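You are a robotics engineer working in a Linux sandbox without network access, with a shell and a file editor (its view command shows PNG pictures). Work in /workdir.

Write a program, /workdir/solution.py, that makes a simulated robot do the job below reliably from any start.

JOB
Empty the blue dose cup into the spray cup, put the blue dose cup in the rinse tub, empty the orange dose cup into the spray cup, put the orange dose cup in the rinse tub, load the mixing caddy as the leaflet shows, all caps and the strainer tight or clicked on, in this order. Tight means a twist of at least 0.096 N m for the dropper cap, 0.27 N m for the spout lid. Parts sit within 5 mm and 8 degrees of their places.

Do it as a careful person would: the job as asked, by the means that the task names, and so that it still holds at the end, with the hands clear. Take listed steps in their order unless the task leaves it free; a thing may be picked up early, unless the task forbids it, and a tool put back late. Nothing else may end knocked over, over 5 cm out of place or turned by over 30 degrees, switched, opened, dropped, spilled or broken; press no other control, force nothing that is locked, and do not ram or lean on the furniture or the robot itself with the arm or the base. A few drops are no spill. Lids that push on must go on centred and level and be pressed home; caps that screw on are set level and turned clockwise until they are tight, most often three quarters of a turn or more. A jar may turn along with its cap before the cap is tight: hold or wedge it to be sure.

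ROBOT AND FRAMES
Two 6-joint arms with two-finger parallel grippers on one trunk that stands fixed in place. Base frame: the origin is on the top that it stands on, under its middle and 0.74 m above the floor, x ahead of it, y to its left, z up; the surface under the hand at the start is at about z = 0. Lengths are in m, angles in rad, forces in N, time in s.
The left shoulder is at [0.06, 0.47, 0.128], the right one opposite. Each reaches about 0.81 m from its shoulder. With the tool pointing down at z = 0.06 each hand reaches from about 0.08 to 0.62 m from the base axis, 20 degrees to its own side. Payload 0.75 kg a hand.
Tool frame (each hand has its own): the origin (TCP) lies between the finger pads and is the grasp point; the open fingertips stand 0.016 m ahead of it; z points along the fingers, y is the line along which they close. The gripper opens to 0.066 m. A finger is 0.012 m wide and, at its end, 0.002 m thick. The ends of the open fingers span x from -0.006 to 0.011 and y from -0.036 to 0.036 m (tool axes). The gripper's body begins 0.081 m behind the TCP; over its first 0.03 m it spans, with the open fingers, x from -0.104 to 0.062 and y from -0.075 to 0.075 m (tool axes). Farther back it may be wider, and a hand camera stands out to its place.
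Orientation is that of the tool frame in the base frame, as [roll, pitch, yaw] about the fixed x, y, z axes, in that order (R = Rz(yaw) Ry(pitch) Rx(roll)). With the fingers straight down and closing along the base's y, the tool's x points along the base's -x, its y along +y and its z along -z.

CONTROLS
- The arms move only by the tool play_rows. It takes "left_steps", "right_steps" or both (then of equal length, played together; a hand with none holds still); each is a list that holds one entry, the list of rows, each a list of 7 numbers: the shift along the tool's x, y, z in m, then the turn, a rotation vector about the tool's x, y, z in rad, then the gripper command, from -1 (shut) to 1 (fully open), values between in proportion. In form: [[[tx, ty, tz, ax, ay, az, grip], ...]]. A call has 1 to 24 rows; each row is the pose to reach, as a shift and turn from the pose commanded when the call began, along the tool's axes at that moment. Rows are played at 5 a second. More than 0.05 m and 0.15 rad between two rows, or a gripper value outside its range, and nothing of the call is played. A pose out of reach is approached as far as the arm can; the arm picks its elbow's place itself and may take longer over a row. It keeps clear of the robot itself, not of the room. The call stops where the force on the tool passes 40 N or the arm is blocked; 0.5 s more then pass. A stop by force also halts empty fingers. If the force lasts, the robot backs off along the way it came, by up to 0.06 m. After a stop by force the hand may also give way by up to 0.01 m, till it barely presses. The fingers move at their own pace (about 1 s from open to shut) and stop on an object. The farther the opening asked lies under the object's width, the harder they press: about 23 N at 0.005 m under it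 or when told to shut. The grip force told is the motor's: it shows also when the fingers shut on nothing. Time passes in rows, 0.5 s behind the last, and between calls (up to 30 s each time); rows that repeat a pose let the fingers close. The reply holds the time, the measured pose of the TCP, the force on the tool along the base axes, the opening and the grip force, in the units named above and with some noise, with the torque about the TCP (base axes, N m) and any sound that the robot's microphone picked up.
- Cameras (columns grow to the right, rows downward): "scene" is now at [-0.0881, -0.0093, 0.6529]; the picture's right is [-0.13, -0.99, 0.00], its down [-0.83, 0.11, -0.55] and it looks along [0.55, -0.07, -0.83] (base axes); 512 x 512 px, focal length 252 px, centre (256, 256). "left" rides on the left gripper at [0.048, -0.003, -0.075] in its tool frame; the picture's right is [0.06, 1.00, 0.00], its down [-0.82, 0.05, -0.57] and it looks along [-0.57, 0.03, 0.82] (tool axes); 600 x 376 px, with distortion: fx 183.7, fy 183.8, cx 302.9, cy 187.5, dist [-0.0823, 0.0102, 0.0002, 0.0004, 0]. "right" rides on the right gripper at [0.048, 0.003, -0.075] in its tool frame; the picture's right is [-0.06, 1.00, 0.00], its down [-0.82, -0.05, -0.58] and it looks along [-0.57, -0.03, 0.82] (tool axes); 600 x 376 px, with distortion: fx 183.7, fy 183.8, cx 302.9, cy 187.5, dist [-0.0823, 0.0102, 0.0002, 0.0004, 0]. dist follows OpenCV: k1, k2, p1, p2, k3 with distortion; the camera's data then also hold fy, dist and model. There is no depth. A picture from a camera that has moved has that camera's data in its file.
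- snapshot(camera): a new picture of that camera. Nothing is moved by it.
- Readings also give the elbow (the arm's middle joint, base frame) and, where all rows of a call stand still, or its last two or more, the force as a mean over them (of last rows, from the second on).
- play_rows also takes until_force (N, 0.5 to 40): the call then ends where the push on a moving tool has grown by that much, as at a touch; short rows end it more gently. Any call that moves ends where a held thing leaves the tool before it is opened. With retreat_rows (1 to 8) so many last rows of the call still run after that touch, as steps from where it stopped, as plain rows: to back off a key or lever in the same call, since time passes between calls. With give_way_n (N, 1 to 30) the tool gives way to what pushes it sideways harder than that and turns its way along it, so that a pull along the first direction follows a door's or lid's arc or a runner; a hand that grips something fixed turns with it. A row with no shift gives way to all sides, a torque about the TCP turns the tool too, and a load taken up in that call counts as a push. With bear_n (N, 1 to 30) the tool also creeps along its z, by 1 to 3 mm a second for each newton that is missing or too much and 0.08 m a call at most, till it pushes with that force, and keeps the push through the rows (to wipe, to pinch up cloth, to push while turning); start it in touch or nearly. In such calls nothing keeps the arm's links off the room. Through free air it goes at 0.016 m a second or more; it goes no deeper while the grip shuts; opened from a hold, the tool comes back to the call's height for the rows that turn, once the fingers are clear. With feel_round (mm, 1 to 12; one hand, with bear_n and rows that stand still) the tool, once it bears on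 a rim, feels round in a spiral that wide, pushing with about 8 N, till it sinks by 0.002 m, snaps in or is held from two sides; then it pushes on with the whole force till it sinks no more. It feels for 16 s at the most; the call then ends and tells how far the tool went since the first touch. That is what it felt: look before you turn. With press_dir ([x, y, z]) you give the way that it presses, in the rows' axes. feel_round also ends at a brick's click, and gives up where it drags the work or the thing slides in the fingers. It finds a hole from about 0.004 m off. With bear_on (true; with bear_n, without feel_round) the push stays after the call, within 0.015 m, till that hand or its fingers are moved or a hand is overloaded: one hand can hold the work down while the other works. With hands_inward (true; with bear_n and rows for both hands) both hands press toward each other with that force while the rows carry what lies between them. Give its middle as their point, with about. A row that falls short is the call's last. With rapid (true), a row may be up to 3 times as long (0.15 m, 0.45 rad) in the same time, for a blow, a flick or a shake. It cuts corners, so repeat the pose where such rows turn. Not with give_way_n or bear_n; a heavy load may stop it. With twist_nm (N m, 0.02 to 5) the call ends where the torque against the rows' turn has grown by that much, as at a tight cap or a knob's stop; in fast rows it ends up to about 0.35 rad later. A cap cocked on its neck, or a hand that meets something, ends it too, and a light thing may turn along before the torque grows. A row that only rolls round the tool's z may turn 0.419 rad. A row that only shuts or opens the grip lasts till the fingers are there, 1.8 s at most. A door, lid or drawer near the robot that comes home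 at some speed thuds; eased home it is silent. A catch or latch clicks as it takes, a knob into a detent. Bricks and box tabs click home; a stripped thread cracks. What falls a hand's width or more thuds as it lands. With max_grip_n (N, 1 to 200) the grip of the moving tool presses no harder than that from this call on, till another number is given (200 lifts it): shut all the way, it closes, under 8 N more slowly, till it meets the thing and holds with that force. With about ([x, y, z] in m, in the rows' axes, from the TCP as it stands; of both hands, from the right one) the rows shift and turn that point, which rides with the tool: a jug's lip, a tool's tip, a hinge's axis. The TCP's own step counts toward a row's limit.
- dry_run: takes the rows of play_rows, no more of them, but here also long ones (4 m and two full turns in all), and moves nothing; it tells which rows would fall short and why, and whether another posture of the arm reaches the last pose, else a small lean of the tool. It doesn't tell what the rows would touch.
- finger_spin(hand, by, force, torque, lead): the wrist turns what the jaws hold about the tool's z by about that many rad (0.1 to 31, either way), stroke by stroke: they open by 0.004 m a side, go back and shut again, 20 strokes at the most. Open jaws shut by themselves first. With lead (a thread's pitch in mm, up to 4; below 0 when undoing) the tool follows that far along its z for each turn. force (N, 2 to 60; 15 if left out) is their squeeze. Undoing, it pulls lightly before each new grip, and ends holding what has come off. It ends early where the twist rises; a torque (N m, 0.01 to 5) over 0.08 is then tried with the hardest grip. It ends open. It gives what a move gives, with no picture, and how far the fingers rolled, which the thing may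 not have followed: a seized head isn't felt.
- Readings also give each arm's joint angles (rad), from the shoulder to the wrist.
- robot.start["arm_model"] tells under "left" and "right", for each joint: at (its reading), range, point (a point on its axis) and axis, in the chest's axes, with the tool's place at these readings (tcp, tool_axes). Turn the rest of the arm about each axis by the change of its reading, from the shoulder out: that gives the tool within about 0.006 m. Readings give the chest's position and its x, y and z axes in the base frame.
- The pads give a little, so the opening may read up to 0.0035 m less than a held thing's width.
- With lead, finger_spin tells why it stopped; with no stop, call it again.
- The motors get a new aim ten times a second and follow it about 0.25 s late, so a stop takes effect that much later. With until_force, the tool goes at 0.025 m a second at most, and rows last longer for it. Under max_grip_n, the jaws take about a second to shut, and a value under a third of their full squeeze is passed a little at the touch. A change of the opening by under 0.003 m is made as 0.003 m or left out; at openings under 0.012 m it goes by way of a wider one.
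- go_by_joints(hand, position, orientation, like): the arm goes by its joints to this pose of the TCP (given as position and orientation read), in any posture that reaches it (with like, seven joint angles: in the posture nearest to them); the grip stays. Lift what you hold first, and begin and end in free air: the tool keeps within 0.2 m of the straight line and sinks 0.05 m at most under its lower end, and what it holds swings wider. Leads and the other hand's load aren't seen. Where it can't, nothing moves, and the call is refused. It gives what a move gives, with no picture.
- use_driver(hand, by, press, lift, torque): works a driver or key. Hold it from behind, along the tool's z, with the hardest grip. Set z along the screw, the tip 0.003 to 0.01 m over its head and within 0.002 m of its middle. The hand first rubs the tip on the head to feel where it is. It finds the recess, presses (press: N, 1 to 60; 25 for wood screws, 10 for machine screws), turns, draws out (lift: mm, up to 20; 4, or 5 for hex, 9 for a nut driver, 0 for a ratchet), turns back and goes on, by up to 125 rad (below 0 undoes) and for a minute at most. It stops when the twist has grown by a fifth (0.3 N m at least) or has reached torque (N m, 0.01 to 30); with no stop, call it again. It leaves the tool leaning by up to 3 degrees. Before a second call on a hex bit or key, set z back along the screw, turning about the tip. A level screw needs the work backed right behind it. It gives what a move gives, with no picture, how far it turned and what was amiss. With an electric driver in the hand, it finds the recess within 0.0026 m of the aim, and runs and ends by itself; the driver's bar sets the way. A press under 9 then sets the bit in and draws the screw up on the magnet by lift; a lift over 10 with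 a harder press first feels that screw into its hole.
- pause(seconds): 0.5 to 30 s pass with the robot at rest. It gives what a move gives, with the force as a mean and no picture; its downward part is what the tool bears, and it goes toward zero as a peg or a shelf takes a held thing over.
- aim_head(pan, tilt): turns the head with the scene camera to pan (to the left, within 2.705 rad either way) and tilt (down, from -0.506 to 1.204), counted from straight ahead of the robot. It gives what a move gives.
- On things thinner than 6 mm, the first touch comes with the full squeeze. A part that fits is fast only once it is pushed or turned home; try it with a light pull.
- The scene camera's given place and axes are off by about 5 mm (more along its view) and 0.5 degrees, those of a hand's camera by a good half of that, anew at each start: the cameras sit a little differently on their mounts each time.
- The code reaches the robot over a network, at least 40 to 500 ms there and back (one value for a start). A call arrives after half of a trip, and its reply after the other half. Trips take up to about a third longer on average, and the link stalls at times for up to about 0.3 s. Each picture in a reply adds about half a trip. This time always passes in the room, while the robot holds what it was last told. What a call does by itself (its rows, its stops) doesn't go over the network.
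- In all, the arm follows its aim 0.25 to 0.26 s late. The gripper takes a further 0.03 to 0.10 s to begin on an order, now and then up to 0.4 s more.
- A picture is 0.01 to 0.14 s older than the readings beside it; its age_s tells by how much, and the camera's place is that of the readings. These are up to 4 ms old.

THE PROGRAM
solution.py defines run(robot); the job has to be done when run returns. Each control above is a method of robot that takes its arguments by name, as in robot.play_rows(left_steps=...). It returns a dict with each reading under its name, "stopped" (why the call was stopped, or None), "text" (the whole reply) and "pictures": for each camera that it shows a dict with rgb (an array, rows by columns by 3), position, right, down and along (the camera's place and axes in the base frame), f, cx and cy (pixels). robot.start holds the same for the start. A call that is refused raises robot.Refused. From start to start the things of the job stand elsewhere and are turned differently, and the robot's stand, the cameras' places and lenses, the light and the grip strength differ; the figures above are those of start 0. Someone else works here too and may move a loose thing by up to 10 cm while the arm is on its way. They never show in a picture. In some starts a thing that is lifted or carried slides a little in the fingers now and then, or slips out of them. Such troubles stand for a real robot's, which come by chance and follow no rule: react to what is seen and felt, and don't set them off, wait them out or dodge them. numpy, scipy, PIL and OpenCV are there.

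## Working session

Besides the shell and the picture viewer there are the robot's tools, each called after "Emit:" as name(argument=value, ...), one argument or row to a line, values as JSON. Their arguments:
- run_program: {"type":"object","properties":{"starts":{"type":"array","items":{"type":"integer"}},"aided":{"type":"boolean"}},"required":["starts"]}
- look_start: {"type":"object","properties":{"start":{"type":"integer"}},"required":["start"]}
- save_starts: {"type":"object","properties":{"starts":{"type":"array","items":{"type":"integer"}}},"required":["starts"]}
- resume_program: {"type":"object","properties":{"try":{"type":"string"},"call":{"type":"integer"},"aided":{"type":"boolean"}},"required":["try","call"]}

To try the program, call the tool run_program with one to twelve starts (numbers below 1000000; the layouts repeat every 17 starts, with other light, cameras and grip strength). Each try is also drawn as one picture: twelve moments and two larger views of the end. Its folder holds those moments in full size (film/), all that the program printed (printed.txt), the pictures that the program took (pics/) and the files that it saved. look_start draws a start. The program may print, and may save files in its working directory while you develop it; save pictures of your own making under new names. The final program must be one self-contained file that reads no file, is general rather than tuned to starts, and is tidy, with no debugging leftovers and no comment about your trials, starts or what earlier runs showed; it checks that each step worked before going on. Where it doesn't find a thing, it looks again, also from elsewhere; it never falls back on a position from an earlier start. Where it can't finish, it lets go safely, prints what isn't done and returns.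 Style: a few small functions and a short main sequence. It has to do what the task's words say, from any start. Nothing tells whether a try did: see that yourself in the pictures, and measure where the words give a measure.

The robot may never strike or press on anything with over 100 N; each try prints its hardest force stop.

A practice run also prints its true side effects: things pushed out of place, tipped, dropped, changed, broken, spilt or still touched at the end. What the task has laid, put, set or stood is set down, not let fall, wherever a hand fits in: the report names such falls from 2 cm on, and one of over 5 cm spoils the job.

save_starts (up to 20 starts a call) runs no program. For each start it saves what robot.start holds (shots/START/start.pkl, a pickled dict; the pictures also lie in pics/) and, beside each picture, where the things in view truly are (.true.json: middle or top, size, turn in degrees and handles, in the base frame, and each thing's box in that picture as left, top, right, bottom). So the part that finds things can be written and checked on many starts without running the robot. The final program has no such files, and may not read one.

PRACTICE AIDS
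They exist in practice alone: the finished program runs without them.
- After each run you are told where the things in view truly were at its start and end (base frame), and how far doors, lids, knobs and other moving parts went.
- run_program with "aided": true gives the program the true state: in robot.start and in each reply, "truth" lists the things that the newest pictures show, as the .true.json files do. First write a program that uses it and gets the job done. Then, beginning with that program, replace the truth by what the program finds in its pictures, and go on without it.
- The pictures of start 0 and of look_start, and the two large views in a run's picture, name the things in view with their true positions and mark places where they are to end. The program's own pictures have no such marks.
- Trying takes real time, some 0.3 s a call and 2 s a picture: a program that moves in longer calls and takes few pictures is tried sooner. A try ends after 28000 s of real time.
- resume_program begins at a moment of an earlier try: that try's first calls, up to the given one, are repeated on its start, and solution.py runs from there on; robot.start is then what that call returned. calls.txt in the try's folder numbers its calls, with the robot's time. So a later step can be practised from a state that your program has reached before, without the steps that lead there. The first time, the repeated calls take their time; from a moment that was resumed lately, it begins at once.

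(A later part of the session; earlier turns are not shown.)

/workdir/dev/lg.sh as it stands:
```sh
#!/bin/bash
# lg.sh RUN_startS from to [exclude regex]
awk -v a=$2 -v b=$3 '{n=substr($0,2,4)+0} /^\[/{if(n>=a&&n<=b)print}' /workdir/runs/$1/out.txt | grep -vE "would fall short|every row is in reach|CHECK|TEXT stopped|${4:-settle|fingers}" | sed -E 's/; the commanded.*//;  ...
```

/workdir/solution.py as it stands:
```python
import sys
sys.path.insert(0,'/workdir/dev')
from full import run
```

Emit:
run_program(
  starts=[85,93,97,98,99,100,101,102,103,104,105,106],
  aided=true,
)

```text
start 85: the program ran to its end; ended at 2384 s after 1024 calls; force stops 0; side effects: none; picture: runs/048_start85/film.png
truly, at the start (base frame, m): blue dose cup middle [0.354, 0.075, 0.03], turned -21.0 degrees; spray cup middle [0.48, 0.043, 0.045], turned 119.0 degrees; rinse tub inside top [0.322, 0.349, 0.004], turned -71.0 degrees; orange dose cup middle [0.566, 0.284, 0.022], turned -128.0 degrees; mixing caddy middle [0.336, -0.1, 0.016], turned -90.0 degrees; reducer dropper middle [0.458, -0.338, 0.082], turned 135.0 degrees; gloss dropper middle [0.333, -0.378, 0.067], turned -90.0 degrees; paint dropper middle [0.266, -0.489, 0.049], turned -98.0 degrees; dropper cap middle [0.509, -0.433, 0.01], turned 20.0 degrees; dropper cap middle [0.245, -0.295, 0.018], turned 90.0 degrees; dropper cap middle [0.475, -0.137, 0.01], turned -108.0 degrees; spout lid middle [0.194, 0.203, 0.022], turned -176.0 degrees; paint strainer middle [0.234, -0.04, 0.007], turned -22.0 degrees; dust cap middle [0.565, 0.18, 0.014], turned -24.0 degrees; cup board middle [0.336, 0.15, 0.004], turned -90.0 degrees; polishing cloth middle [0.338, -0.624, 0.017], its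 own corners [[0.346, -0.633, 0.001], [0.391, -0.539, 0.001], [0.364, -0.552, 0.034], [0.264, -0.756, 0.001]], 26% lying open
truly, at the end (base frame, m): blue dose cup middle [0.357, 0.362, 0.026], turned 108.0 degrees; spray cup middle [0.315, -0.125, 0.049], turned 101.0 degrees; rinse tub inside top [0.322, 0.349, 0.004], turned -71.0 degrees; orange dose cup middle [0.29, 0.339, 0.026], turned -48.0 degrees; mixing caddy middle [0.352, -0.125, 0.016], turned -90.0 degrees; reducer dropper middle [0.391, -0.044, 0.082], turned 163.0 degrees; gloss dropper middle [0.389, -0.13, 0.067], turned -56.0 degrees; paint dropper middle [0.391, -0.204, 0.057], turned -37.0 degrees; dropper cap middle [0.391, -0.044, 0.15], turned -123.0 degrees; dropper cap middle [0.389, -0.13, 0.12], turned -81.0 degrees; dropper cap middle [0.391, -0.204, 0.099], turned 88.0 degrees; spout lid middle [0.315, -0.125, 0.097], turned -79.0 degrees; dust cap middle [0.315, -0.125, 0.114], turned -31.0 degrees; rinse tub middle [0.322, 0.349, 0.011], turned -71.0 degrees; bottle board middle [0.336, -0.34, 0.004], turned -90.0 degrees; polishing cloth middle [0.338, -0.624, 0.017], its own corners [[0.346, -0.633, 0.001], [0.391, -0.539, 0.001], [0.364, -0.552, 0.034], [0.264, -0.756, 0.001]], 26% lying open
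DONE 24
real 1996 cpu 231 calls 1010

start 93: the program ran to its end; ended at 2352 s after 1012 calls; force stops 0; side effects: none; picture: runs/048_start93/film.png
truly, at the start (base frame, m): blue dose cup middle [0.531, 0.206, 0.022], turned -82.0 degrees; spray cup middle [0.155, -0.042, 0.041], turned -68.0 degrees; rinse tub inside top [0.275, 0.308, 0.004], turned -91.0 degrees; orange dose cup middle [0.077, 0.126, 0.022], turned 84.0 degrees; mixing caddy middle [0.286, -0.1, 0.016], turned -90.0 degrees; reducer dropper middle [0.425, -0.068, 0.074], turned 111.0 degrees; gloss dropper middle [0.283, -0.378, 0.067], turned -90.0 degrees; paint dropper middle [0.185, -0.474, 0.049], turned 2.0 degrees; dropper cap middle [0.503, -0.362, 0.01], turned 11.0 degrees; dropper cap middle [0.195, -0.295, 0.018], turned 90.0 degrees; dropper cap middle [0.428, 0.019, 0.01], turned 162.0 degrees; spout lid middle [0.156, 0.145, 0.024], turned 100.0 degrees; paint strainer middle [0.384, 0.069, 0.015], turned 143.0 degrees; dust cap middle [0.307, 0.202, 0.022], turned -26.0 degrees; cup board middle [0.286, 0.15, 0.004], turned -90.0 degrees; polishing cloth middle [0.288, -0.624, 0.017], its own corners [[0.296, -0.633, 0.001], [0.341, -0.539, 0.001], [0.314, -0.552, 0.034], [0.214, -0.756, 0.001]], 26% lying open
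truly, at the end (base frame, m): blue dose cup middle [0.312, 0.306, 0.026], turned 147.0 degrees; spray cup middle [0.25, -0.1, 0.049], turned -142.0 degrees; rinse tub inside top [0.275, 0.308, 0.004], turned -91.0 degrees; orange dose cup middle [0.245, 0.307, 0.026], turned 46.0 degrees; mixing caddy middle [0.286, -0.1, 0.016], turned -90.0 degrees; reducer dropper middle [0.324, -0.021, 0.082], turned 125.0 degrees; gloss dropper middle [0.324, -0.104, 0.067], turned -60.0 degrees; paint dropper middle [0.324, -0.18, 0.057], turned 56.0 degrees; dropper cap middle [0.324, -0.021, 0.15], turned 153.0 degrees; dropper cap middle [0.324, -0.104, 0.12], turned -75.0 degrees; dropper cap middle [0.324, -0.18, 0.099], turned -17.0 degrees; spout lid middle [0.25, -0.1, 0.097], turned -154.0 degrees; dust cap middle [0.25, -0.1, 0.114], turned 172.0 degrees; polishing cloth middle [0.288, -0.624, 0.017], its own corners [[0.296, -0.633, 0.001], [0.341, -0.539, 0.001], [0.314, -0.552, 0.034], [0.214, -0.756, 0.001]], 26% lying open; bottle board middle [0.286, -0.34, 0.004], turned -90.0 degrees; rinse tub middle [0.275, 0.308, 0.011], turned -91.0 degrees
DONE 24
real 1989 cpu 238 calls 1009

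start 97: the program ran to its end; ended at 2063 s after 877 calls; force stops 0; side effects: none; picture: runs/048_start97/film.png
truly, at the start (base frame, m): blue dose cup middle [0.561, 0.27, 0.022], turned 44.0 degrees; spray cup middle [0.26, 0.204, 0.049], turned 8.0 degrees; rinse tub inside top [0.297, 0.338, 0.004], turned -109.0 degrees; orange dose cup middle [0.316, 0.089, 0.03], turned -114.0 degrees; mixing caddy middle [0.349, -0.106, 0.016], turned -88.0 degrees; reducer dropper middle [0.56, -0.352, 0.026], turned 77.0 degrees; gloss dropper middle [0.333, -0.378, 0.067], turned -90.0 degrees; paint dropper middle [0.368, -0.468, 0.049], turned -111.0 degrees; dropper cap middle [0.465, -0.439, 0.01], turned -179.0 degrees; dropper cap middle [0.245, -0.295, 0.018], turned 90.0 degrees; dropper cap middle [0.472, 0.02, 0.01], turned -132.0 degrees; spout lid middle [0.451, 0.179, 0.025], turned 41.0 degrees; paint strainer middle [0.229, 0.039, 0.007], turned 140.0 degrees; dust cap middle [0.474, -0.066, 0.014], turned -34.0 degrees; cup board middle [0.336, 0.15, 0.004], turned -90.0 degrees; rinse tub middle [0.297, 0.338, 0.011], turned -109.0 degrees
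truly, at the end (base frame, m): blue dose cup middle [0.329, 0.327, 0.026], turned -103.0 degrees; spray cup middle [0.26, 0.204, 0.049], turned 8.0 degrees; rinse tub inside top [0.297, 0.338, 0.004], turned -109.0 degrees; orange dose cup middle [0.263, 0.35, 0.026], turned 0.0 degrees; mixing caddy middle [0.349, -0.106, 0.016], turned -88.0 degrees; reducer dropper middle [0.383, -0.025, 0.082], turned 158.0 degrees; gloss dropper middle [0.386, -0.11, 0.067], turned -48.0 degrees; paint dropper middle [0.193, -0.016, 0.049], turned -45.0 degrees; dropper cap middle [0.383, -0.025, 0.15], turned 80.0 degrees; dropper cap middle [0.386, -0.11, 0.12], turned -78.0 degrees; dropper cap middle [0.193, -0.016, 0.096], turned -118.0 degrees; spout lid middle [0.451, 0.179, 0.025], turned 41.0 degrees; paint strainer middle [0.229, 0.039, 0.007], turned 140.0 degrees; dust cap middle [0.474, -0.066, 0.014], turned -34.0 degrees; rinse tub middle [0.297, 0.338, 0.011], turned -109.0 degrees; polishing cloth middle [0.338, -0.624, 0.017], its own corners [[0.347, -0.633, 0.001], [0.392, -0.538, 0.001], [0.364, -0.552, 0.034], [0.264, -0.756, 0.001]], 26% lying open
GIVING UP at 11 the right arm was stopped: out of reach
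real 1686 cpu 247 calls 873

start 98: the program ran to its end; ended at 2132 s after 979 calls; force stops 0; side effects: none; picture: runs/048_start98/film.png
truly, at the start (base frame, m): blue dose cup middle [0.325, 0.273, 0.03], turned 38.0 degrees; spray cup middle [0.164, 0.168, 0.041], turned 179.0 degrees; rinse tub inside top [0.283, 0.386, 0.004], turned -83.0 degrees; orange dose cup middle [0.464, 0.099, 0.022], turned 124.0 degrees; mixing caddy middle [0.333, -0.054, 0.016], turned -88.0 degrees; reducer dropper middle [0.455, -0.495, 0.026], turned -179.0 degrees; gloss dropper middle [0.333, -0.328, 0.067], turned -90.0 degrees; paint dropper middle [0.206, -0.43, 0.049], turned 150.0 degrees; dropper cap middle [0.503, -0.32, 0.01], turned 65.0 degrees; dropper cap middle [0.245, -0.245, 0.018], turned 90.0 degrees; dropper cap middle [0.169, -0.137, 0.01], turned -106.0 degrees; spout lid middle [0.407, 0.203, 0.025], turned -5.0 degrees; paint strainer middle [0.516, 0.3, 0.007], turned 89.0 degrees; dust cap middle [0.203, -0.035, 0.014], turned -92.0 degrees; polishing cloth middle [0.338, -0.574, 0.017], its own corners [[0.346, -0.583, 0.001], [0.391, -0.489, 0.001], [0.364, -0.502, 0.034], [0.264, -0.706, 0.001]], 26% lying open; cup board middle [0.316, 0.192, 0.004], turned -91.0 degrees
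truly, at the end (base frame, m): blue dose cup middle [0.318, 0.392, 0.026], turned 29.0 degrees; spray cup middle [0.294, -0.057, 0.049], turned -164.0 degrees; rinse tub inside top [0.283, 0.386, 0.004], turned -83.0 degrees; orange dose cup middle [0.249, 0.383, 0.026], turned -36.0 degrees; mixing caddy middle [0.333, -0.055, 0.016], turned -87.0 degrees; reducer dropper middle [0.367, 0.026, 0.082], turned -52.0 degrees; gloss dropper middle [0.37, -0.058, 0.067], turned -70.0 degrees; paint dropper middle [0.374, -0.133, 0.057], turned -176.0 degrees; dropper cap middle [0.367, 0.026, 0.15], turned -63.0 degrees; dropper cap middle [0.37, -0.058, 0.12], turned -107.0 degrees; dropper cap middle [0.374, -0.133, 0.099], turned 54.0 degrees; spout lid middle [0.294, -0.057, 0.097], turned -28.0 degrees; dust cap middle [0.294, -0.057, 0.114], turned -53.0 degrees; rinse tub middle [0.283, 0.386, 0.011], turned -83.0 degrees; polishing cloth middle [0.338, -0.574, 0.017], its own corners [[0.346, -0.583, 0.001], [0.391, -0.489, 0.001], [0.364, -0.502, 0.034], [0.264, -0.706, 0.001]], 26% lying open; bottle board middle [0.336, -0.29, 0.004], turned -90.0 degrees
DONE 24
real 1921 cpu 217 calls 970

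start 99: the program ran to its end; ended at 2411 s after 977 calls; force stops 0; side effects: none; picture: runs/048_start99/film.png
truly, at the start (base frame, m): blue dose cup middle [0.067, 0.088, 0.022], turned -71.0 degrees; spray cup middle [0.283, 0.134, 0.049], turned 77.0 degrees; rinse tub inside top [0.301, 0.335, 0.004], turned -79.0 degrees; orange dose cup middle [0.405, 0.12, 0.03], turned -112.0 degrees; mixing caddy middle [0.336, -0.1, 0.016], turned -90.0 degrees; reducer dropper middle [0.466, -0.168, 0.074], turned -2.0 degrees; gloss dropper middle [0.333, -0.378, 0.067], turned -90.0 degrees; paint dropper middle [0.371, -0.465, 0.049], turned 8.0 degrees; dropper cap middle [0.378, -0.264, 0.018], turned 116.0 degrees; dropper cap middle [0.245, -0.295, 0.018], turned 90.0 degrees; dropper cap middle [0.526, -0.337, 0.01], turned -4.0 degrees; spout lid middle [0.561, 0.208, 0.017], turned 1.0 degrees; paint strainer middle [0.338, 0.118, 0.015], turned 146.0 degrees; dust cap middle [0.402, 0.184, 0.022], turned 149.0 degrees; cup board middle [0.336, 0.15, 0.004], turned -90.0 degrees; rinse tub middle [0.301, 0.335, 0.011], turned -79.0 degrees
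truly, at the end (base frame, m): blue dose cup middle [0.337, 0.342, 0.026], turned -70.0 degrees; spray cup middle [0.3, -0.101, 0.049], turned 110.0 degrees; rinse tub inside top [0.301, 0.335, 0.004], turned -79.0 degrees; orange dose cup middle [0.268, 0.328, 0.026], turned 142.0 degrees; mixing caddy middle [0.337, -0.102, 0.016], turned -90.0 degrees; reducer dropper middle [0.376, -0.022, 0.082], turned 18.0 degrees; gloss dropper middle [0.376, -0.108, 0.067], turned -63.0 degrees; paint dropper middle [0.373, -0.182, 0.057], turned 50.0 degrees; dropper cap middle [0.376, -0.022, 0.15], turned -41.0 degrees; dropper cap middle [0.376, -0.108, 0.12], turned -78.0 degrees; dropper cap middle [0.373, -0.182, 0.099], turned -130.0 degrees; spout lid middle [0.3, -0.101, 0.097], turned -37.0 degrees; dust cap middle [0.3, -0.101, 0.114], turned -149.0 degrees; rinse tub middle [0.301, 0.335, 0.011], turned -79.0 degrees; polishing cloth middle [0.338, -0.624, 0.017], its own corners [[0.347, -0.633, 0.001], [0.392, -0.538, 0.001], [0.364, -0.552, 0.034], [0.264, -0.756, 0.001]], 26% lying open; bottle board middle [0.336, -0.34, 0.004], turned -90.0 degrees
DONE 24
real 1975 cpu 239 calls 974

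start 100: the program ran to its end; ended at 3063 s after 1224 calls; force stops 0; side effects: spilled 22 ml or g; something was spilt; picture: runs/048_start100/film.png
truly, at the start (base frame, m): blue dose cup middle [0.561, 0.317, 0.022], turned -101.0 degrees; spray cup middle [0.426, 0.199, 0.049], turned -121.0 degrees; rinse tub inside top [0.286, 0.446, 0.004], turned -104.0 degrees; orange dose cup middle [0.263, 0.282, 0.03], turned 106.0 degrees; mixing caddy middle [0.336, 0.0, 0.016], turned -90.0 degrees; reducer dropper middle [0.511, -0.364, 0.074], turned 49.0 degrees; gloss dropper middle [0.333, -0.278, 0.067], turned -90.0 degrees; paint dropper middle [0.357, -0.397, 0.049], turned 13.0 degrees; dropper cap middle [0.068, -0.228, 0.01], turned 38.0 degrees; dropper cap middle [0.245, -0.195, 0.018], turned 90.0 degrees; dropper cap middle [0.202, -0.088, 0.01], turned -158.0 degrees; spout lid middle [0.19, 0.03, 0.017], turned -171.0 degrees; paint strainer middle [0.326, 0.199, 0.015], turned 73.0 degrees; dust cap middle [0.39, 0.339, 0.022], turned 21.0 degrees; polishing cloth middle [0.338, -0.524, 0.017], its own corners [[0.346, -0.533, 0.001], [0.391, -0.439, 0.001], [0.364, -0.452, 0.034], [0.264, -0.656, 0.001]], 26% lying open; cup board middle [0.318, 0.258, 0.004], turned -84.0 degrees
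truly, at the end (base frame, m): blue dose cup middle [0.32, 0.438, 0.026], turned 153.0 degrees; spray cup middle [0.485, 0.229, 0.041], turned -74.0 degrees; rinse tub inside top [0.286, 0.446, 0.004], turned -104.0 degrees; orange dose cup middle [0.252, 0.455, 0.026], turned 147.0 degrees; mixing caddy middle [0.336, 0.0, 0.016], turned -90.0 degrees; reducer dropper middle [0.375, 0.081, 0.082], turned 52.0 degrees; gloss dropper middle [0.372, -0.003, 0.067], turned -62.0 degrees; paint dropper middle [0.374, -0.08, 0.057], turned 49.0 degrees; dropper cap middle [0.375, 0.081, 0.15], turned -6.0 degrees; dropper cap middle [0.372, -0.003, 0.12], turned -25.0 degrees; dropper cap middle [0.374, -0.08, 0.099], turned 2.0 degrees; spout lid middle [0.19, 0.03, 0.017], turned -171.0 degrees; paint strainer middle [0.326, 0.199, 0.015], turned 74.0 degrees; dust cap middle [0.39, 0.339, 0.022], turned 21.0 degrees; rinse tub middle [0.286, 0.446, 0.011], turned -104.0 degrees; polishing cloth middle [0.338, -0.524, 0.017], its own corners [[0.346, -0.533, 0.001], [0.391, -0.439, 0.001], [0.364, -0.452, 0.034], [0.264, -0.656, 0.001]], 26% lying open
GIVING UP at 13 no clear way for the left arm
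real 2963 cpu 386 calls 1224

start 101: the program ran to its end; ended at 2401 s after 984 calls; force stops 0; side effects: none; picture: runs/048_start101/film.png
truly, at the start (base frame, m): blue dose cup middle [0.632, 0.171, 0.022], turned -171.0 degrees; spray cup middle [0.484, 0.129, 0.045], turned -36.0 degrees; rinse tub inside top [0.282, 0.328, 0.004], turned -91.0 degrees; orange dose cup middle [0.117, 0.117, 0.022], turned 15.0 degrees; mixing caddy middle [0.326, -0.108, 0.016], turned -89.0 degrees; reducer dropper middle [0.508, -0.395, 0.074], turned -121.0 degrees; gloss dropper middle [0.333, -0.378, 0.067], turned -90.0 degrees; paint dropper middle [0.267, -0.474, 0.049], turned -34.0 degrees; dropper cap middle [0.378, -0.287, 0.018], turned -142.0 degrees; dropper cap middle [0.245, -0.295, 0.018], turned 90.0 degrees; dropper cap middle [0.443, 0.017, 0.01], turned -125.0 degrees; spout lid middle [0.28, 0.132, 0.025], turned -100.0 degrees; paint strainer middle [0.315, 0.256, 0.007], turned 30.0 degrees; dust cap middle [0.372, 0.167, 0.022], turned 62.0 degrees; cup board middle [0.336, 0.15, 0.004], turned -90.0 degrees; polishing cloth middle [0.338, -0.624, 0.017], its own corners [[0.346, -0.633, 0.001], [0.391, -0.539, 0.001], [0.364, -0.552, 0.034], [0.264, -0.756, 0.001]], 26% lying open
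truly, at the end (base frame, m): blue dose cup middle [0.316, 0.329, 0.026], turned 24.0 degrees; spray cup middle [0.289, -0.108, 0.049], turned -86.0 degrees; rinse tub inside top [0.282, 0.328, 0.004], turned -91.0 degrees; orange dose cup middle [0.247, 0.328, 0.026], turned 58.0 degrees; mixing caddy middle [0.326, -0.107, 0.016], turned -89.0 degrees; reducer dropper middle [0.363, -0.027, 0.082], turned -64.0 degrees; gloss dropper middle [0.366, -0.111, 0.067], turned -54.0 degrees; paint dropper middle [0.366, -0.186, 0.057], turned 32.0 degrees; dropper cap middle [0.363, -0.027, 0.15], turned 87.0 degrees; dropper cap middle [0.366, -0.111, 0.12], turned -72.0 degrees; dropper cap middle [0.366, -0.186, 0.099], turned 48.0 degrees; spout lid middle [0.289, -0.108, 0.097], turned -111.0 degrees; dust cap middle [0.289, -0.108, 0.114], turned 139.0 degrees; rinse tub middle [0.282, 0.328, 0.011], turned -91.0 degrees; polishing cloth middle [0.338, -0.624, 0.017], its own corners [[0.346, -0.633, 0.001], [0.391, -0.539, 0.001], [0.364, -0.552, 0.034], [0.264, -0.756, 0.001]], 26% lying open; bottle board middle [0.336, -0.34, 0.004], turned -90.0 degrees
DONE 24
real 1968 cpu 239 calls 975

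start 102: the program ran to its end; ended at 2430 s after 1033 calls; force stops 0; side effects: none; picture: runs/048_start102/film.png
truly, at the start (base frame, m): blue dose cup middle [0.354, 0.075, 0.03], turned -21.0 degrees; spray cup middle [0.48, 0.043, 0.045], turned 119.0 degrees; rinse tub inside top [0.322, 0.349, 0.004], turned -71.0 degrees; orange dose cup middle [0.566, 0.284, 0.022], turned -128.0 degrees; mixing caddy middle [0.336, -0.1, 0.016], turned -90.0 degrees; reducer dropper middle [0.458, -0.338, 0.082], turned 135.0 degrees; gloss dropper middle [0.333, -0.378, 0.067], turned -90.0 degrees; paint dropper middle [0.266, -0.489, 0.049], turned -98.0 degrees; dropper cap middle [0.509, -0.433, 0.01], turned 20.0 degrees; dropper cap middle [0.245, -0.295, 0.018], turned 90.0 degrees; dropper cap middle [0.475, -0.137, 0.01], turned -108.0 degrees; spout lid middle [0.194, 0.203, 0.022], turned -176.0 degrees; paint strainer middle [0.234, -0.04, 0.007], turned -22.0 degrees; dust cap middle [0.565, 0.18, 0.014], turned -24.0 degrees; cup board middle [0.336, 0.15, 0.004], turned -90.0 degrees; polishing cloth middle [0.338, -0.624, 0.017], its own corners [[0.346, -0.633, 0.001], [0.391, -0.539, 0.001], [0.364, -0.552, 0.034], [0.264, -0.756, 0.001]], 26% lying open
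truly, at the end (base frame, m): blue dose cup middle [0.357, 0.361, 0.026], turned 97.0 degrees; spray cup middle [0.295, -0.099, 0.049], turned 109.0 degrees; rinse tub inside top [0.322, 0.349, 0.004], turned -71.0 degrees; orange dose cup middle [0.29, 0.338, 0.026], turned -43.0 degrees; mixing caddy middle [0.333, -0.098, 0.016], turned -91.0 degrees; reducer dropper middle [0.374, -0.02, 0.082], turned 173.0 degrees; gloss dropper middle [0.372, -0.104, 0.067], turned -57.0 degrees; paint dropper middle [0.37, -0.178, 0.057], turned -52.0 degrees; dropper cap middle [0.374, -0.02, 0.15], turned -105.0 degrees; dropper cap middle [0.372, -0.104, 0.12], turned -137.0 degrees; dropper cap middle [0.37, -0.178, 0.099], turned 93.0 degrees; spout lid middle [0.295, -0.099, 0.097], turned -79.0 degrees; dust cap middle [0.295, -0.099, 0.114], turned -84.0 degrees; rinse tub middle [0.322, 0.349, 0.011], turned -71.0 degrees; polishing cloth middle [0.338, -0.624, 0.017], its own corners [[0.346, -0.633, 0.001], [0.391, -0.539, 0.001], [0.364, -0.552, 0.034], [0.264, -0.756, 0.001]], 26% lying open; bottle board middle [0.336, -0.34, 0.004], turned -90.0 degrees
DONE 24
real 2042 cpu 253 calls 1033

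start 103: the program ran to its end; ended at 2209 s after 959 calls; force stops 0; side effects: none; picture: runs/048_start103/film.png
truly, at the start (base frame, m): blue dose cup middle [0.462, 0.207, 0.022], turned 156.0 degrees; spray cup middle [0.31, 0.237, 0.049], turned 90.0 degrees; rinse tub inside top [0.25, 0.396, 0.004], turned -78.0 degrees; orange dose cup middle [0.395, 0.167, 0.03], turned -44.0 degrees; mixing caddy middle [0.288, -0.061, 0.016], turned -92.0 degrees; reducer dropper middle [0.42, -0.137, 0.074], turned 80.0 degrees; gloss dropper middle [0.283, -0.328, 0.067], turned -90.0 degrees; paint dropper middle [0.189, -0.425, 0.017], turned -169.0 degrees; dropper cap middle [0.417, -0.352, 0.015], turned -46.0 degrees; dropper cap middle [0.195, -0.245, 0.018], turned 90.0 degrees; dropper cap middle [0.408, -0.271, 0.018], turned -152.0 degrees; spout lid middle [0.102, -0.059, 0.017], turned -117.0 degrees; paint strainer middle [0.374, 0.309, 0.007], turned -61.0 degrees; dust cap middle [0.011, 0.19, 0.014], turned -40.0 degrees; polishing cloth middle [0.288, -0.574, 0.017], its own corners [[0.296, -0.583, 0.001], [0.341, -0.489, 0.001], [0.314, -0.502, 0.034], [0.214, -0.706, 0.001]], 26% lying open; cup board middle [0.286, 0.2, 0.004], turned -90.0 degrees
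truly, at the end (base frame, m): blue dose cup middle [0.285, 0.404, 0.026], turned 67.0 degrees; spray cup middle [0.249, -0.059, 0.049], turned 73.0 degrees; rinse tub inside top [0.25, 0.396, 0.004], turned -78.0 degrees; orange dose cup middle [0.216, 0.392, 0.026], turned -15.0 degrees; mixing caddy middle [0.288, -0.062, 0.016], turned -92.0 degrees; reducer dropper middle [0.328, 0.018, 0.082], turned 104.0 degrees; gloss dropper middle [0.325, -0.068, 0.067], turned -73.0 degrees; paint dropper middle [0.323, -0.142, 0.057], turned -77.0 degrees; dropper cap middle [0.328, 0.018, 0.15], turned -156.0 degrees; dropper cap middle [0.325, -0.068, 0.12], turned -93.0 degrees; dropper cap middle [0.323, -0.142, 0.099], turned 59.0 degrees; spout lid middle [0.249, -0.059, 0.097], turned -75.0 degrees; dust cap middle [0.249, -0.059, 0.114], turned -54.0 degrees; polishing cloth middle [0.288, -0.574, 0.017], its own corners [[0.296, -0.583, 0.001], [0.341, -0.489, 0.001], [0.314, -0.502, 0.034], [0.214, -0.706, 0.001]], 26% lying open; rinse tub middle [0.25, 0.396, 0.011], turned -78.0 degrees; bottle board middle [0.286, -0.29, 0.004], turned -90.0 degrees
DONE 24
real 1883 cpu 237 calls 947

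start 104: the program ran to its end; ended at 2315 s after 1022 calls; force stops 0; side effects: none; picture: runs/048_start104/film.png
truly, at the start (base frame, m): blue dose cup middle [0.054, 0.195, 0.022], turned -156.0 degrees; spray cup middle [0.468, 0.14, 0.041], turned 172.0 degrees; rinse tub inside top [0.276, 0.488, 0.004], turned -99.0 degrees; orange dose cup middle [0.222, 0.389, 0.03], turned -73.0 degrees; mixing caddy middle [0.329, 0.049, 0.016], turned -89.0 degrees; reducer dropper middle [0.53, -0.218, 0.074], turned 100.0 degrees; gloss dropper middle [0.346, -0.229, 0.067], turned -95.0 degrees; paint dropper middle [0.149, -0.335, 0.049], turned 109.0 degrees; dropper cap middle [0.562, -0.292, 0.01], turned 20.0 degrees; dropper cap middle [0.266, -0.138, 0.018], turned 85.0 degrees; dropper cap middle [0.454, -0.036, 0.01], turned 149.0 degrees; spout lid middle [0.145, -0.001, 0.017], turned 0.0 degrees; paint strainer middle [0.489, 0.303, 0.007], turned 63.0 degrees; dust cap middle [0.362, 0.37, 0.022], turned -151.0 degrees; polishing cloth middle [0.338, -0.474, 0.017], its own corners [[0.346, -0.483, 0.001], [0.391, -0.389, 0.001], [0.364, -0.402, 0.034], [0.264, -0.606, 0.001]], 26% lying open; cup board middle [0.336, 0.3, 0.004], turned -90.0 degrees
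truly, at the end (base frame, m): blue dose cup middle [0.312, 0.482, 0.026], turned -115.0 degrees; spray cup middle [0.29, 0.048, 0.049], turned 168.0 degrees; rinse tub inside top [0.276, 0.488, 0.004], turned -99.0 degrees; orange dose cup middle [0.244, 0.493, 0.026], turned -47.0 degrees; mixing caddy middle [0.329, 0.049, 0.016], turned -89.0 degrees; reducer dropper middle [0.367, 0.131, 0.082], turned -172.0 degrees; gloss dropper middle [0.367, 0.045, 0.067], turned -62.0 degrees; paint dropper middle [0.368, -0.031, 0.057], turned 113.0 degrees; dropper cap middle [0.367, 0.131, 0.15], turned -107.0 degrees; dropper cap middle [0.367, 0.045, 0.12], turned 36.0 degrees; dropper cap middle [0.368, -0.031, 0.099], turned -13.0 degrees; spout lid middle [0.29, 0.048, 0.097], turned 22.0 degrees; dust cap middle [0.29, 0.048, 0.114], turned 166.0 degrees; polishing cloth middle [0.338, -0.474, 0.017], its own corners [[0.346, -0.483, 0.001], [0.391, -0.389, 0.001], [0.364, -0.402, 0.034], [0.264, -0.606, 0.001]], 26% lying open; rinse tub middle [0.276, 0.488, 0.011], turned -99.0 degrees; cup board middle [0.336, 0.3, 0.004], turned -90.0 degrees
DONE 24
real 2054 cpu 261 calls 1016

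start 105: the program ran to its end; ended at 3423 s after 1365 calls; force stops 0; side effects: none; picture: runs/048_start105/film.png
truly, at the start (base frame, m): blue dose cup middle [0.155, -0.057, 0.022], turned -28.0 degrees; spray cup middle [0.407, 0.3, 0.047], turned -110.0 degrees; rinse tub inside top [0.235, 0.391, 0.004], turned -108.0 degrees; orange dose cup middle [0.375, 0.162, 0.03], turned -159.0 degrees; mixing caddy middle [0.293, -0.058, 0.016], turned -89.0 degrees; reducer dropper middle [0.436, -0.394, 0.074], turned 93.0 degrees; gloss dropper middle [0.287, -0.329, 0.067], turned -88.0 degrees; paint dropper middle [0.258, -0.417, 0.049], turned 97.0 degrees; dropper cap middle [0.367, -0.232, 0.018], turned -48.0 degrees; dropper cap middle [0.197, -0.248, 0.018], turned 92.0 degrees; dropper cap middle [0.412, -0.097, 0.01], turned -30.0 degrees; spout lid middle [0.035, 0.177, 0.017], turned -90.0 degrees; paint strainer middle [0.32, 0.25, 0.015], turned 109.0 degrees; dust cap middle [0.108, 0.166, 0.014], turned -96.0 degrees; polishing cloth middle [0.288, -0.574, 0.017], its own corners [[0.296, -0.583, 0.001], [0.341, -0.489, 0.001], [0.314, -0.502, 0.034], [0.214, -0.706, 0.001]], 26% lying open; cup board middle [0.297, 0.203, 0.004], turned -94.0 degrees
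truly, at the end (base frame, m): blue dose cup middle [0.269, 0.381, 0.026], turned -51.0 degrees; spray cup middle [0.134, 0.063, 0.041], turned 154.0 degrees; rinse tub inside top [0.235, 0.391, 0.004], turned -107.0 degrees; orange dose cup middle [0.203, 0.401, 0.026], turned 165.0 degrees; mixing caddy middle [0.293, -0.057, 0.016], turned -89.0 degrees; reducer dropper middle [0.33, 0.024, 0.082], turned 139.0 degrees; gloss dropper middle [0.331, -0.061, 0.067], turned -64.0 degrees; paint dropper middle [0.332, -0.136, 0.057], turned 132.0 degrees; dropper cap middle [0.33, 0.024, 0.15], turned 151.0 degrees; dropper cap middle [0.331, -0.061, 0.12], turned -84.0 degrees; dropper cap middle [0.332, -0.136, 0.099], turned -175.0 degrees; spout lid middle [0.035, 0.177, 0.017], turned -90.0 degrees; paint strainer middle [0.32, 0.25, 0.015], turned 110.0 degrees; dust cap middle [0.108, 0.166, 0.014], turned -96.0 degrees; polishing cloth middle [0.288, -0.574, 0.017], its own corners [[0.296, -0.583, 0.001], [0.341, -0.489, 0.001], [0.314, -0.502, 0.034], [0.214, -0.706, 0.001]], 26% lying open; rinse tub middle [0.235, 0.391, 0.011], turned -107.0 degrees
GIVING UP at 13 the caddy is not where it was
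real 2735 cpu 485 calls 1365

start 106: the program ran to its end; ended at 2353 s after 1034 calls; force stops 0; side effects: none; picture: runs/048_start106/film.png
truly, at the start (base frame, m): blue dose cup middle [0.256, 0.176, 0.03], turned 156.0 degrees; spray cup middle [0.458, -0.158, 0.041], turned -89.0 degrees; rinse tub inside top [0.291, 0.335, 0.004], turned -77.0 degrees; orange dose cup middle [0.41, 0.139, 0.03], turned 28.0 degrees; mixing caddy middle [0.316, -0.1, 0.016], turned -97.0 degrees; reducer dropper middle [0.457, -0.383, 0.082], turned -105.0 degrees; gloss dropper middle [0.333, -0.378, 0.067], turned -90.0 degrees; paint dropper middle [0.291, -0.454, 0.049], turned 178.0 degrees; dropper cap middle [0.424, -0.477, 0.01], turned -52.0 degrees; dropper cap middle [0.245, -0.295, 0.018], turned 90.0 degrees; dropper cap middle [0.482, -0.302, 0.013], turned -95.0 degrees; spout lid middle [0.098, 0.136, 0.017], turned 114.0 degrees; paint strainer middle [0.416, 0.07, 0.016], turned -22.0 degrees; dust cap middle [0.493, 0.211, 0.014], turned -99.0 degrees; cup board middle [0.336, 0.15, 0.004], turned -90.0 degrees; rinse tub middle [0.291, 0.335, 0.011], turned -77.0 degrees
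truly, at the end (base frame, m): blue dose cup middle [0.326, 0.341, 0.026], turned 105.0 degrees; spray cup middle [0.277, -0.096, 0.049], turned -128.0 degrees; rinse tub inside top [0.291, 0.335, 0.004], turned -77.0 degrees; orange dose cup middle [0.256, 0.326, 0.026], turned -85.0 degrees; mixing caddy middle [0.316, -0.1, 0.016], turned -97.0 degrees; reducer dropper middle [0.362, -0.026, 0.082], turned -61.0 degrees; gloss dropper middle [0.353, -0.11, 0.067], turned -56.0 degrees; paint dropper middle [0.344, -0.185, 0.057], turned -149.0 degrees; dropper cap middle [0.362, -0.026, 0.15], turned -178.0 degrees; dropper cap middle [0.353, -0.11, 0.12], turned -80.0 degrees; dropper cap middle [0.344, -0.185, 0.099], turned -66.0 degrees; spout lid middle [0.277, -0.096, 0.097], turned 86.0 degrees; dust cap middle [0.277, -0.096, 0.114], turned 19.0 degrees; rinse tub middle [0.291, 0.335, 0.011], turned -77.0 degrees; polishing cloth middle [0.338, -0.624, 0.017], its own corners [[0.347, -0.633, 0.001], [0.392, -0.538, 0.001], [0.364, -0.552, 0.034], [0.264, -0.756, 0.001]], 26% lying open; bottle board middle [0.336, -0.34, 0.004], turned -90.0 degrees
DONE 24
real 1973 cpu 251 calls 1022
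```

```bash
cd /workdir/dev; cp ../bak/solution_045.py ../solution.py; for s in 85 93 97 98 99 100 101 102 103 104 105 106; do echo "== $s"; grep -E "TROUBLE|GIVING|HOLDS .* False" ../runs/048_start$s/out.txt | cut -c1-150; done; grep -h "HOLDS .*dose" ../runs/048_start*/out.txt | sed 's/.*lean //' | awk '{print $1}' | sort -n | tail -5 | tr '\n' ' '
```

```text
== 85
== 93
[ 402]     TROUBLE the blue cap is not where it was
== 97
[ 180]     TROUBLE the reducer is nowhere to be seen
[ 791]     TROUBLE the right arm was stopped: out of reach
[ 806]     TROUBLE the right arm was stopped: out of reach
[ 821]     TROUBLE the right arm was stopped: out of reach
[ 836]     TROUBLE the right arm was stopped: out of reach
[ 852]     TROUBLE the left arm was stopped: out of reach
[ 867]     TROUBLE the right arm was stopped: out of reach
[ 867] GIVING UP the right arm was stopped: out of reach
== 98
== 99
== 100
[ 608]     TROUBLE the right arm cannot reach there
[ 966]   TROUBLE the left arm was stopped: stopped in row 6 (left hand): the held thing left the tool; the commanded pose is now the measured one
[1117]   TROUBLE the spray cup is nowhere to be seen
[1158]   TROUBLE no clear way for the left arm
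[1191]   TROUBLE no clear way for the left arm
[1197]   TROUBLE no clear way for the left arm
[1203]   TROUBLE no clear way for the left arm
[1203] GIVING UP no clear way for the left arm
== 101
== 102
[ 440]   TROUBLE the blue cap is not where the hand should have it
[ 893]   TROUBLE neither hand can take the strainer anywhere
== 103
== 104
== 105
[ 303]     TROUBLE the spout lid is nowhere to be seen
[ 443]   TROUBLE the right arm was stopped: stopped in row 5 (right hand): the held thing left the tool; the commanded pose is now the measured one
[ 566] HOLDS gloss False [ 0.1 -0.1  5. ] lean 1.2 [ 2.4  5.9 -5. ]
[ 902]     TROUBLE the black cap is not where it was
[1064]   TROUBLE the caddy is not where it was
[1075]   TROUBLE the caddy is not where it was
[1101]   TROUBLE the caddy is not where it was
[1259]   TROUBLE the spout lid is nowhere to be seen
[1276]   TROUBLE the caddy is not where it was
[1302]   TROUBLE the caddy is not where it was
[1328]   TROUBLE the caddy is not where it was
[1328] GIVING UP the caddy is not where it was
== 106
[ 604]   TROUBLE there is no room for both hands at the paint
2.1 6.4 6.4 6.9 6.9 
```

```bash
cd /workdir/dev; W=200 bash lg.sh 048_start97 715 835 'xxxx' | head -120
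```

```text
[ 718] fingers left (0.0562) -> 0.0564 0.0 moved [-0.2 0. 0. ]
[ 720] look left cap_red:49 gloss:88(0.5,1.4) blu_cap:85
[ 722] STEP 10 keep the gloss in the caddy real 1428
[ 722] find capped gloss
[ 722] inspect capped gloss
[ 724] look right cap_glo:89(1.0,1.4)
[ 726] look right 
[ 726] -> 1.222
[ 726] INSPECTED capped gloss 1.22 agree 0.89 rate 0.58 base [ 1.4 2.6 -2.4]
[ 727] HOLDS capped gloss True [-0.6 0.5 0.2] lean 0.8 [ 1.4 2.6 -2.4]
[ 727] HOLDS capped gloss True [-0.6 0.5 0.2] lean 0.8 [ 1.4 2.6 -2.4]
[ 727] STEP 11 screw the black cap on the paint real 1437
[ 727] make_room paint function
[ 727] plan_twist (-inf,None,None)
[ 727] plan_twist (3.472,hold(left,grip(w36,l-70),1),hold(right,grip(w25,l-10),11))
[ 727] plan_twist (3.328,hold(right,grip(w36,l-70),1),hold(left,grip(w25,l10),11))
[ 727] plan_twist (2.984,hold(left,grip(w36,l-70),1),hold(right,grip(w25,l10),11))
[ 727] plan_twist (3.308,hold(right,grip(w36,l-70),1),hold(left,grip(w25,l-10),11))
[ 727] plan_twist (3.42,hold(left,grip(w36,l-70),1),hold(right,grip(w25,l-10),11))
[ 727] plan_twist (3.286,hold(right,grip(w36,l-70),1),hold(left,grip(w25,l10),11))
[ 727] pick paint hold(right,grip(w19,l-0),1)
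[ 727] approach paint hold(right,grip(w19,l-0),1)
[ 729] look right paint:91
[ 733] settle right calls 4 err [-0.1 0.1 -0.3] [-2. 1. -0.]
[ 734] look right paint:91
[ 736] settle right calls 2 err [-0.3 0.2 0.1] [-2. 1. -1.]
[ 737] fingers right (0,200) -> 0.0174 33.1 moved [-0.1 -0.4 -0.3]
[ 739] look right paint:88
[ 739] set_down paint seat(None,[ 0.19 -0.02 0. ])
[ 741] look right paint:90(2.2,1.4)
[ 741] lower paint seat(None,[ 0.19 -0.02 0. ])
[ 743] settle right calls 2 err [ 0.4 0.5 -1.8] [-1. -1. 3.]
[ 744] -> True
[ 744] let_go paint None
[ 746] fingers right (0.0332) -> 0.0335 0.0 moved [-0.5 0.1 -0.1]
[ 748] look right paint:90(1.1,0.3)
[ 749] HOLDS paint True [-0.6 3. 0.7] lean 0.3 [ 1.5 0.2 -0.2]
[ 749] pick black cap hold(left,grip(w25,l-12),1)
[ 749] approach black cap hold(left,grip(w25,l-12),1)
[ 751] look left bla_cap:91
[ 757] settle left calls 6 err [0.8 0. 2.7] [-1. 4. -2.]
[ 758] look left bla_cap:94
[ 764] settle left calls 6 err [ 0.2 -0.4 -0.8] [-1. -2. 1.]
[ 765] fingers left (0,200) -> 0.0242 33.0 moved [-0.1 0.1 -0.3]
[ 767] look left bla_cap:88(0.5,1.2)
[ 767] set_down black cap seat(paint,[ 0.189 -0.018 0.088])
[ 769] look left paint:93 bla_cap:87
[ 773] settle left calls 4 err [-0.7 0.1 -0.6] [-0. -4. -1.]
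[ 775] look right ora_dos:48 bla_cap:85(2.0,0.8)
[ 775] lower black cap seat(paint,[ 0.19 -0.017 0.088])
[ 781] settle left calls 6 err [0.7 0. 1.1] [ 3. 4. -1.]
[ 783] -> True
[ 783] let_go black cap paint
[ 785] fingers left (0.0393) -> 0.0391 0.1 moved [ 0.6 -0.1 -0.4]
[ 787] look left paint:100(1.8,0.1) bla_cap:91
[ 789] HOLDS black cap True [-0.1 0. -1.6] lean 0.2 [1.5 1.2 0.5]
[ 789] screw_on paint black cap
[ 789] plan_twist (3.371,hold(right,grip(w36,l-70),1),hold(left,grip(w25,l10),11))
[ 789] approach paint hold(right,grip(w36,l-70),1)
[ 791] TEXT right hand out of reach, approached as far as the arm can: row 4 (row 4: the arm would meet the robot's body; short by 0.024 m and 0.0 rad)
[ 791] TROUBLE the right arm was stopped: out of reach
[ 791] recover keep_load=1
[ 794] fingers right (0.0645) -> 0.0645 0.1 moved [ 0.2 -0.2 -0. ]
[ 795] TEXT right hand out of reach, approached as far as the arm can: row 3 (row 3: the arm would meet the robot's body; short by 0.007 m and 0.0 rad)
[ 795] REFUSED go_by_joints right it found no way there; nothing moved
[ 797] find paint
[ 797] inspect paint
[ 800] look right 
[ 803] look right 
[ 803] -> 0.9926
[ 803] INSPECTED paint 0.99 agree 0.99 rate 0.67 [ 1.6 0.9 -0.5]
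[ 804] HOLDS black cap True [-0. 0. -1.3] lean 0.2 [1.5 1.1 0.3]
[ 804] HOLDS black cap True [-0. 0. -1.3] lean 0.2 [1.5 1.1 0.3]
[ 804] screw_on paint black cap
[ 804] plan_twist (3.371,hold(right,grip(w36,l-70),1),hold(left,grip(w25,l10),11))
[ 804] approach paint hold(right,grip(w36,l-70),1)
[ 806] TEXT right hand out of reach, approached as far as the arm can: row 4 (row 4: the arm would meet the robot's body; short by 0.025 m and 0.0 rad)
[ 806] TROUBLE the right arm was stopped: out of reach
[ 806] recover keep_load=2
[ 809] fingers right (0.0645) -> 0.0645 0.1 moved [ 0.3 -0.6 -0. ]
[ 810] TEXT right hand out of reach, approached as far as the arm can: row 3 (row 3: the arm would meet the robot's body; short by 0.008 m and 0.0 rad)
[ 813] find paint
[ 813] inspect paint
[ 815] look right 
[ 818] look right 
[ 818] -> 0.9923
[ 818] INSPECTED paint 0.99 agree 0.99 rate 0.67 [ 1.5 0.8 -0.4]
[ 819] HOLDS black cap True [-0. 0. -1.2] lean 0.3 [1.5 1. 0.3]
[ 819] HOLDS black cap True [-0. 0. -1.2] lean 0.3 [1.5 1. 0.3]
[ 819] screw_on paint black cap
[ 819] plan_twist (3.091,hold(right,grip(w36,l-70),1),hold(left,grip(w25,l10),11))
[ 819] approach paint hold(right,grip(w36,l-70),1)
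[ 821] TEXT right hand out of reach, approached as far as the arm can: row 4 (row 4: the arm would meet the robot's body; short by 0.025 m and 0.0 rad)
[ 821] TROUBLE the right arm was stopped: out of reach
[ 821] recover keep_load=0
[ 824] fingers right (0.0645) -> 0.0645 0.1 moved [-0.3 -0.2 -0.1]
[ 825] TEXT right hand out of reach, approached as far as the arm can: row 4 (row 4: the arm would meet the robot's body; short by 0.007 m and 0.0 rad)
[ 825] REFUSED go_by_joints right it found no way there; nothing moved
[ 827] find paint
[ 827] inspect paint
[ 830] look right 
[ 833] look right 
[ 833] -> 1
[ 833] INSPECTED paint 1.00 agree 1.00 rate 0.67 [ 1.5 0.8 -0.4]
[ 834] HOLDS black cap True [-0. -0. -1.2] lean 0.3 [1.5 1.1 0.3]
[ 834] HOLDS black cap True [-0. -0. -1.2] lean 0.3 [1.5 1.1 0.3]
[ 834] screw_on paint black cap
[ 834] plan_twist (2.985,hold(right,grip(w36,l-70),1),hold(left,grip(w25,l20),11))
[ 834] approach paint hold(right,grip(w36,l-70),1)
```

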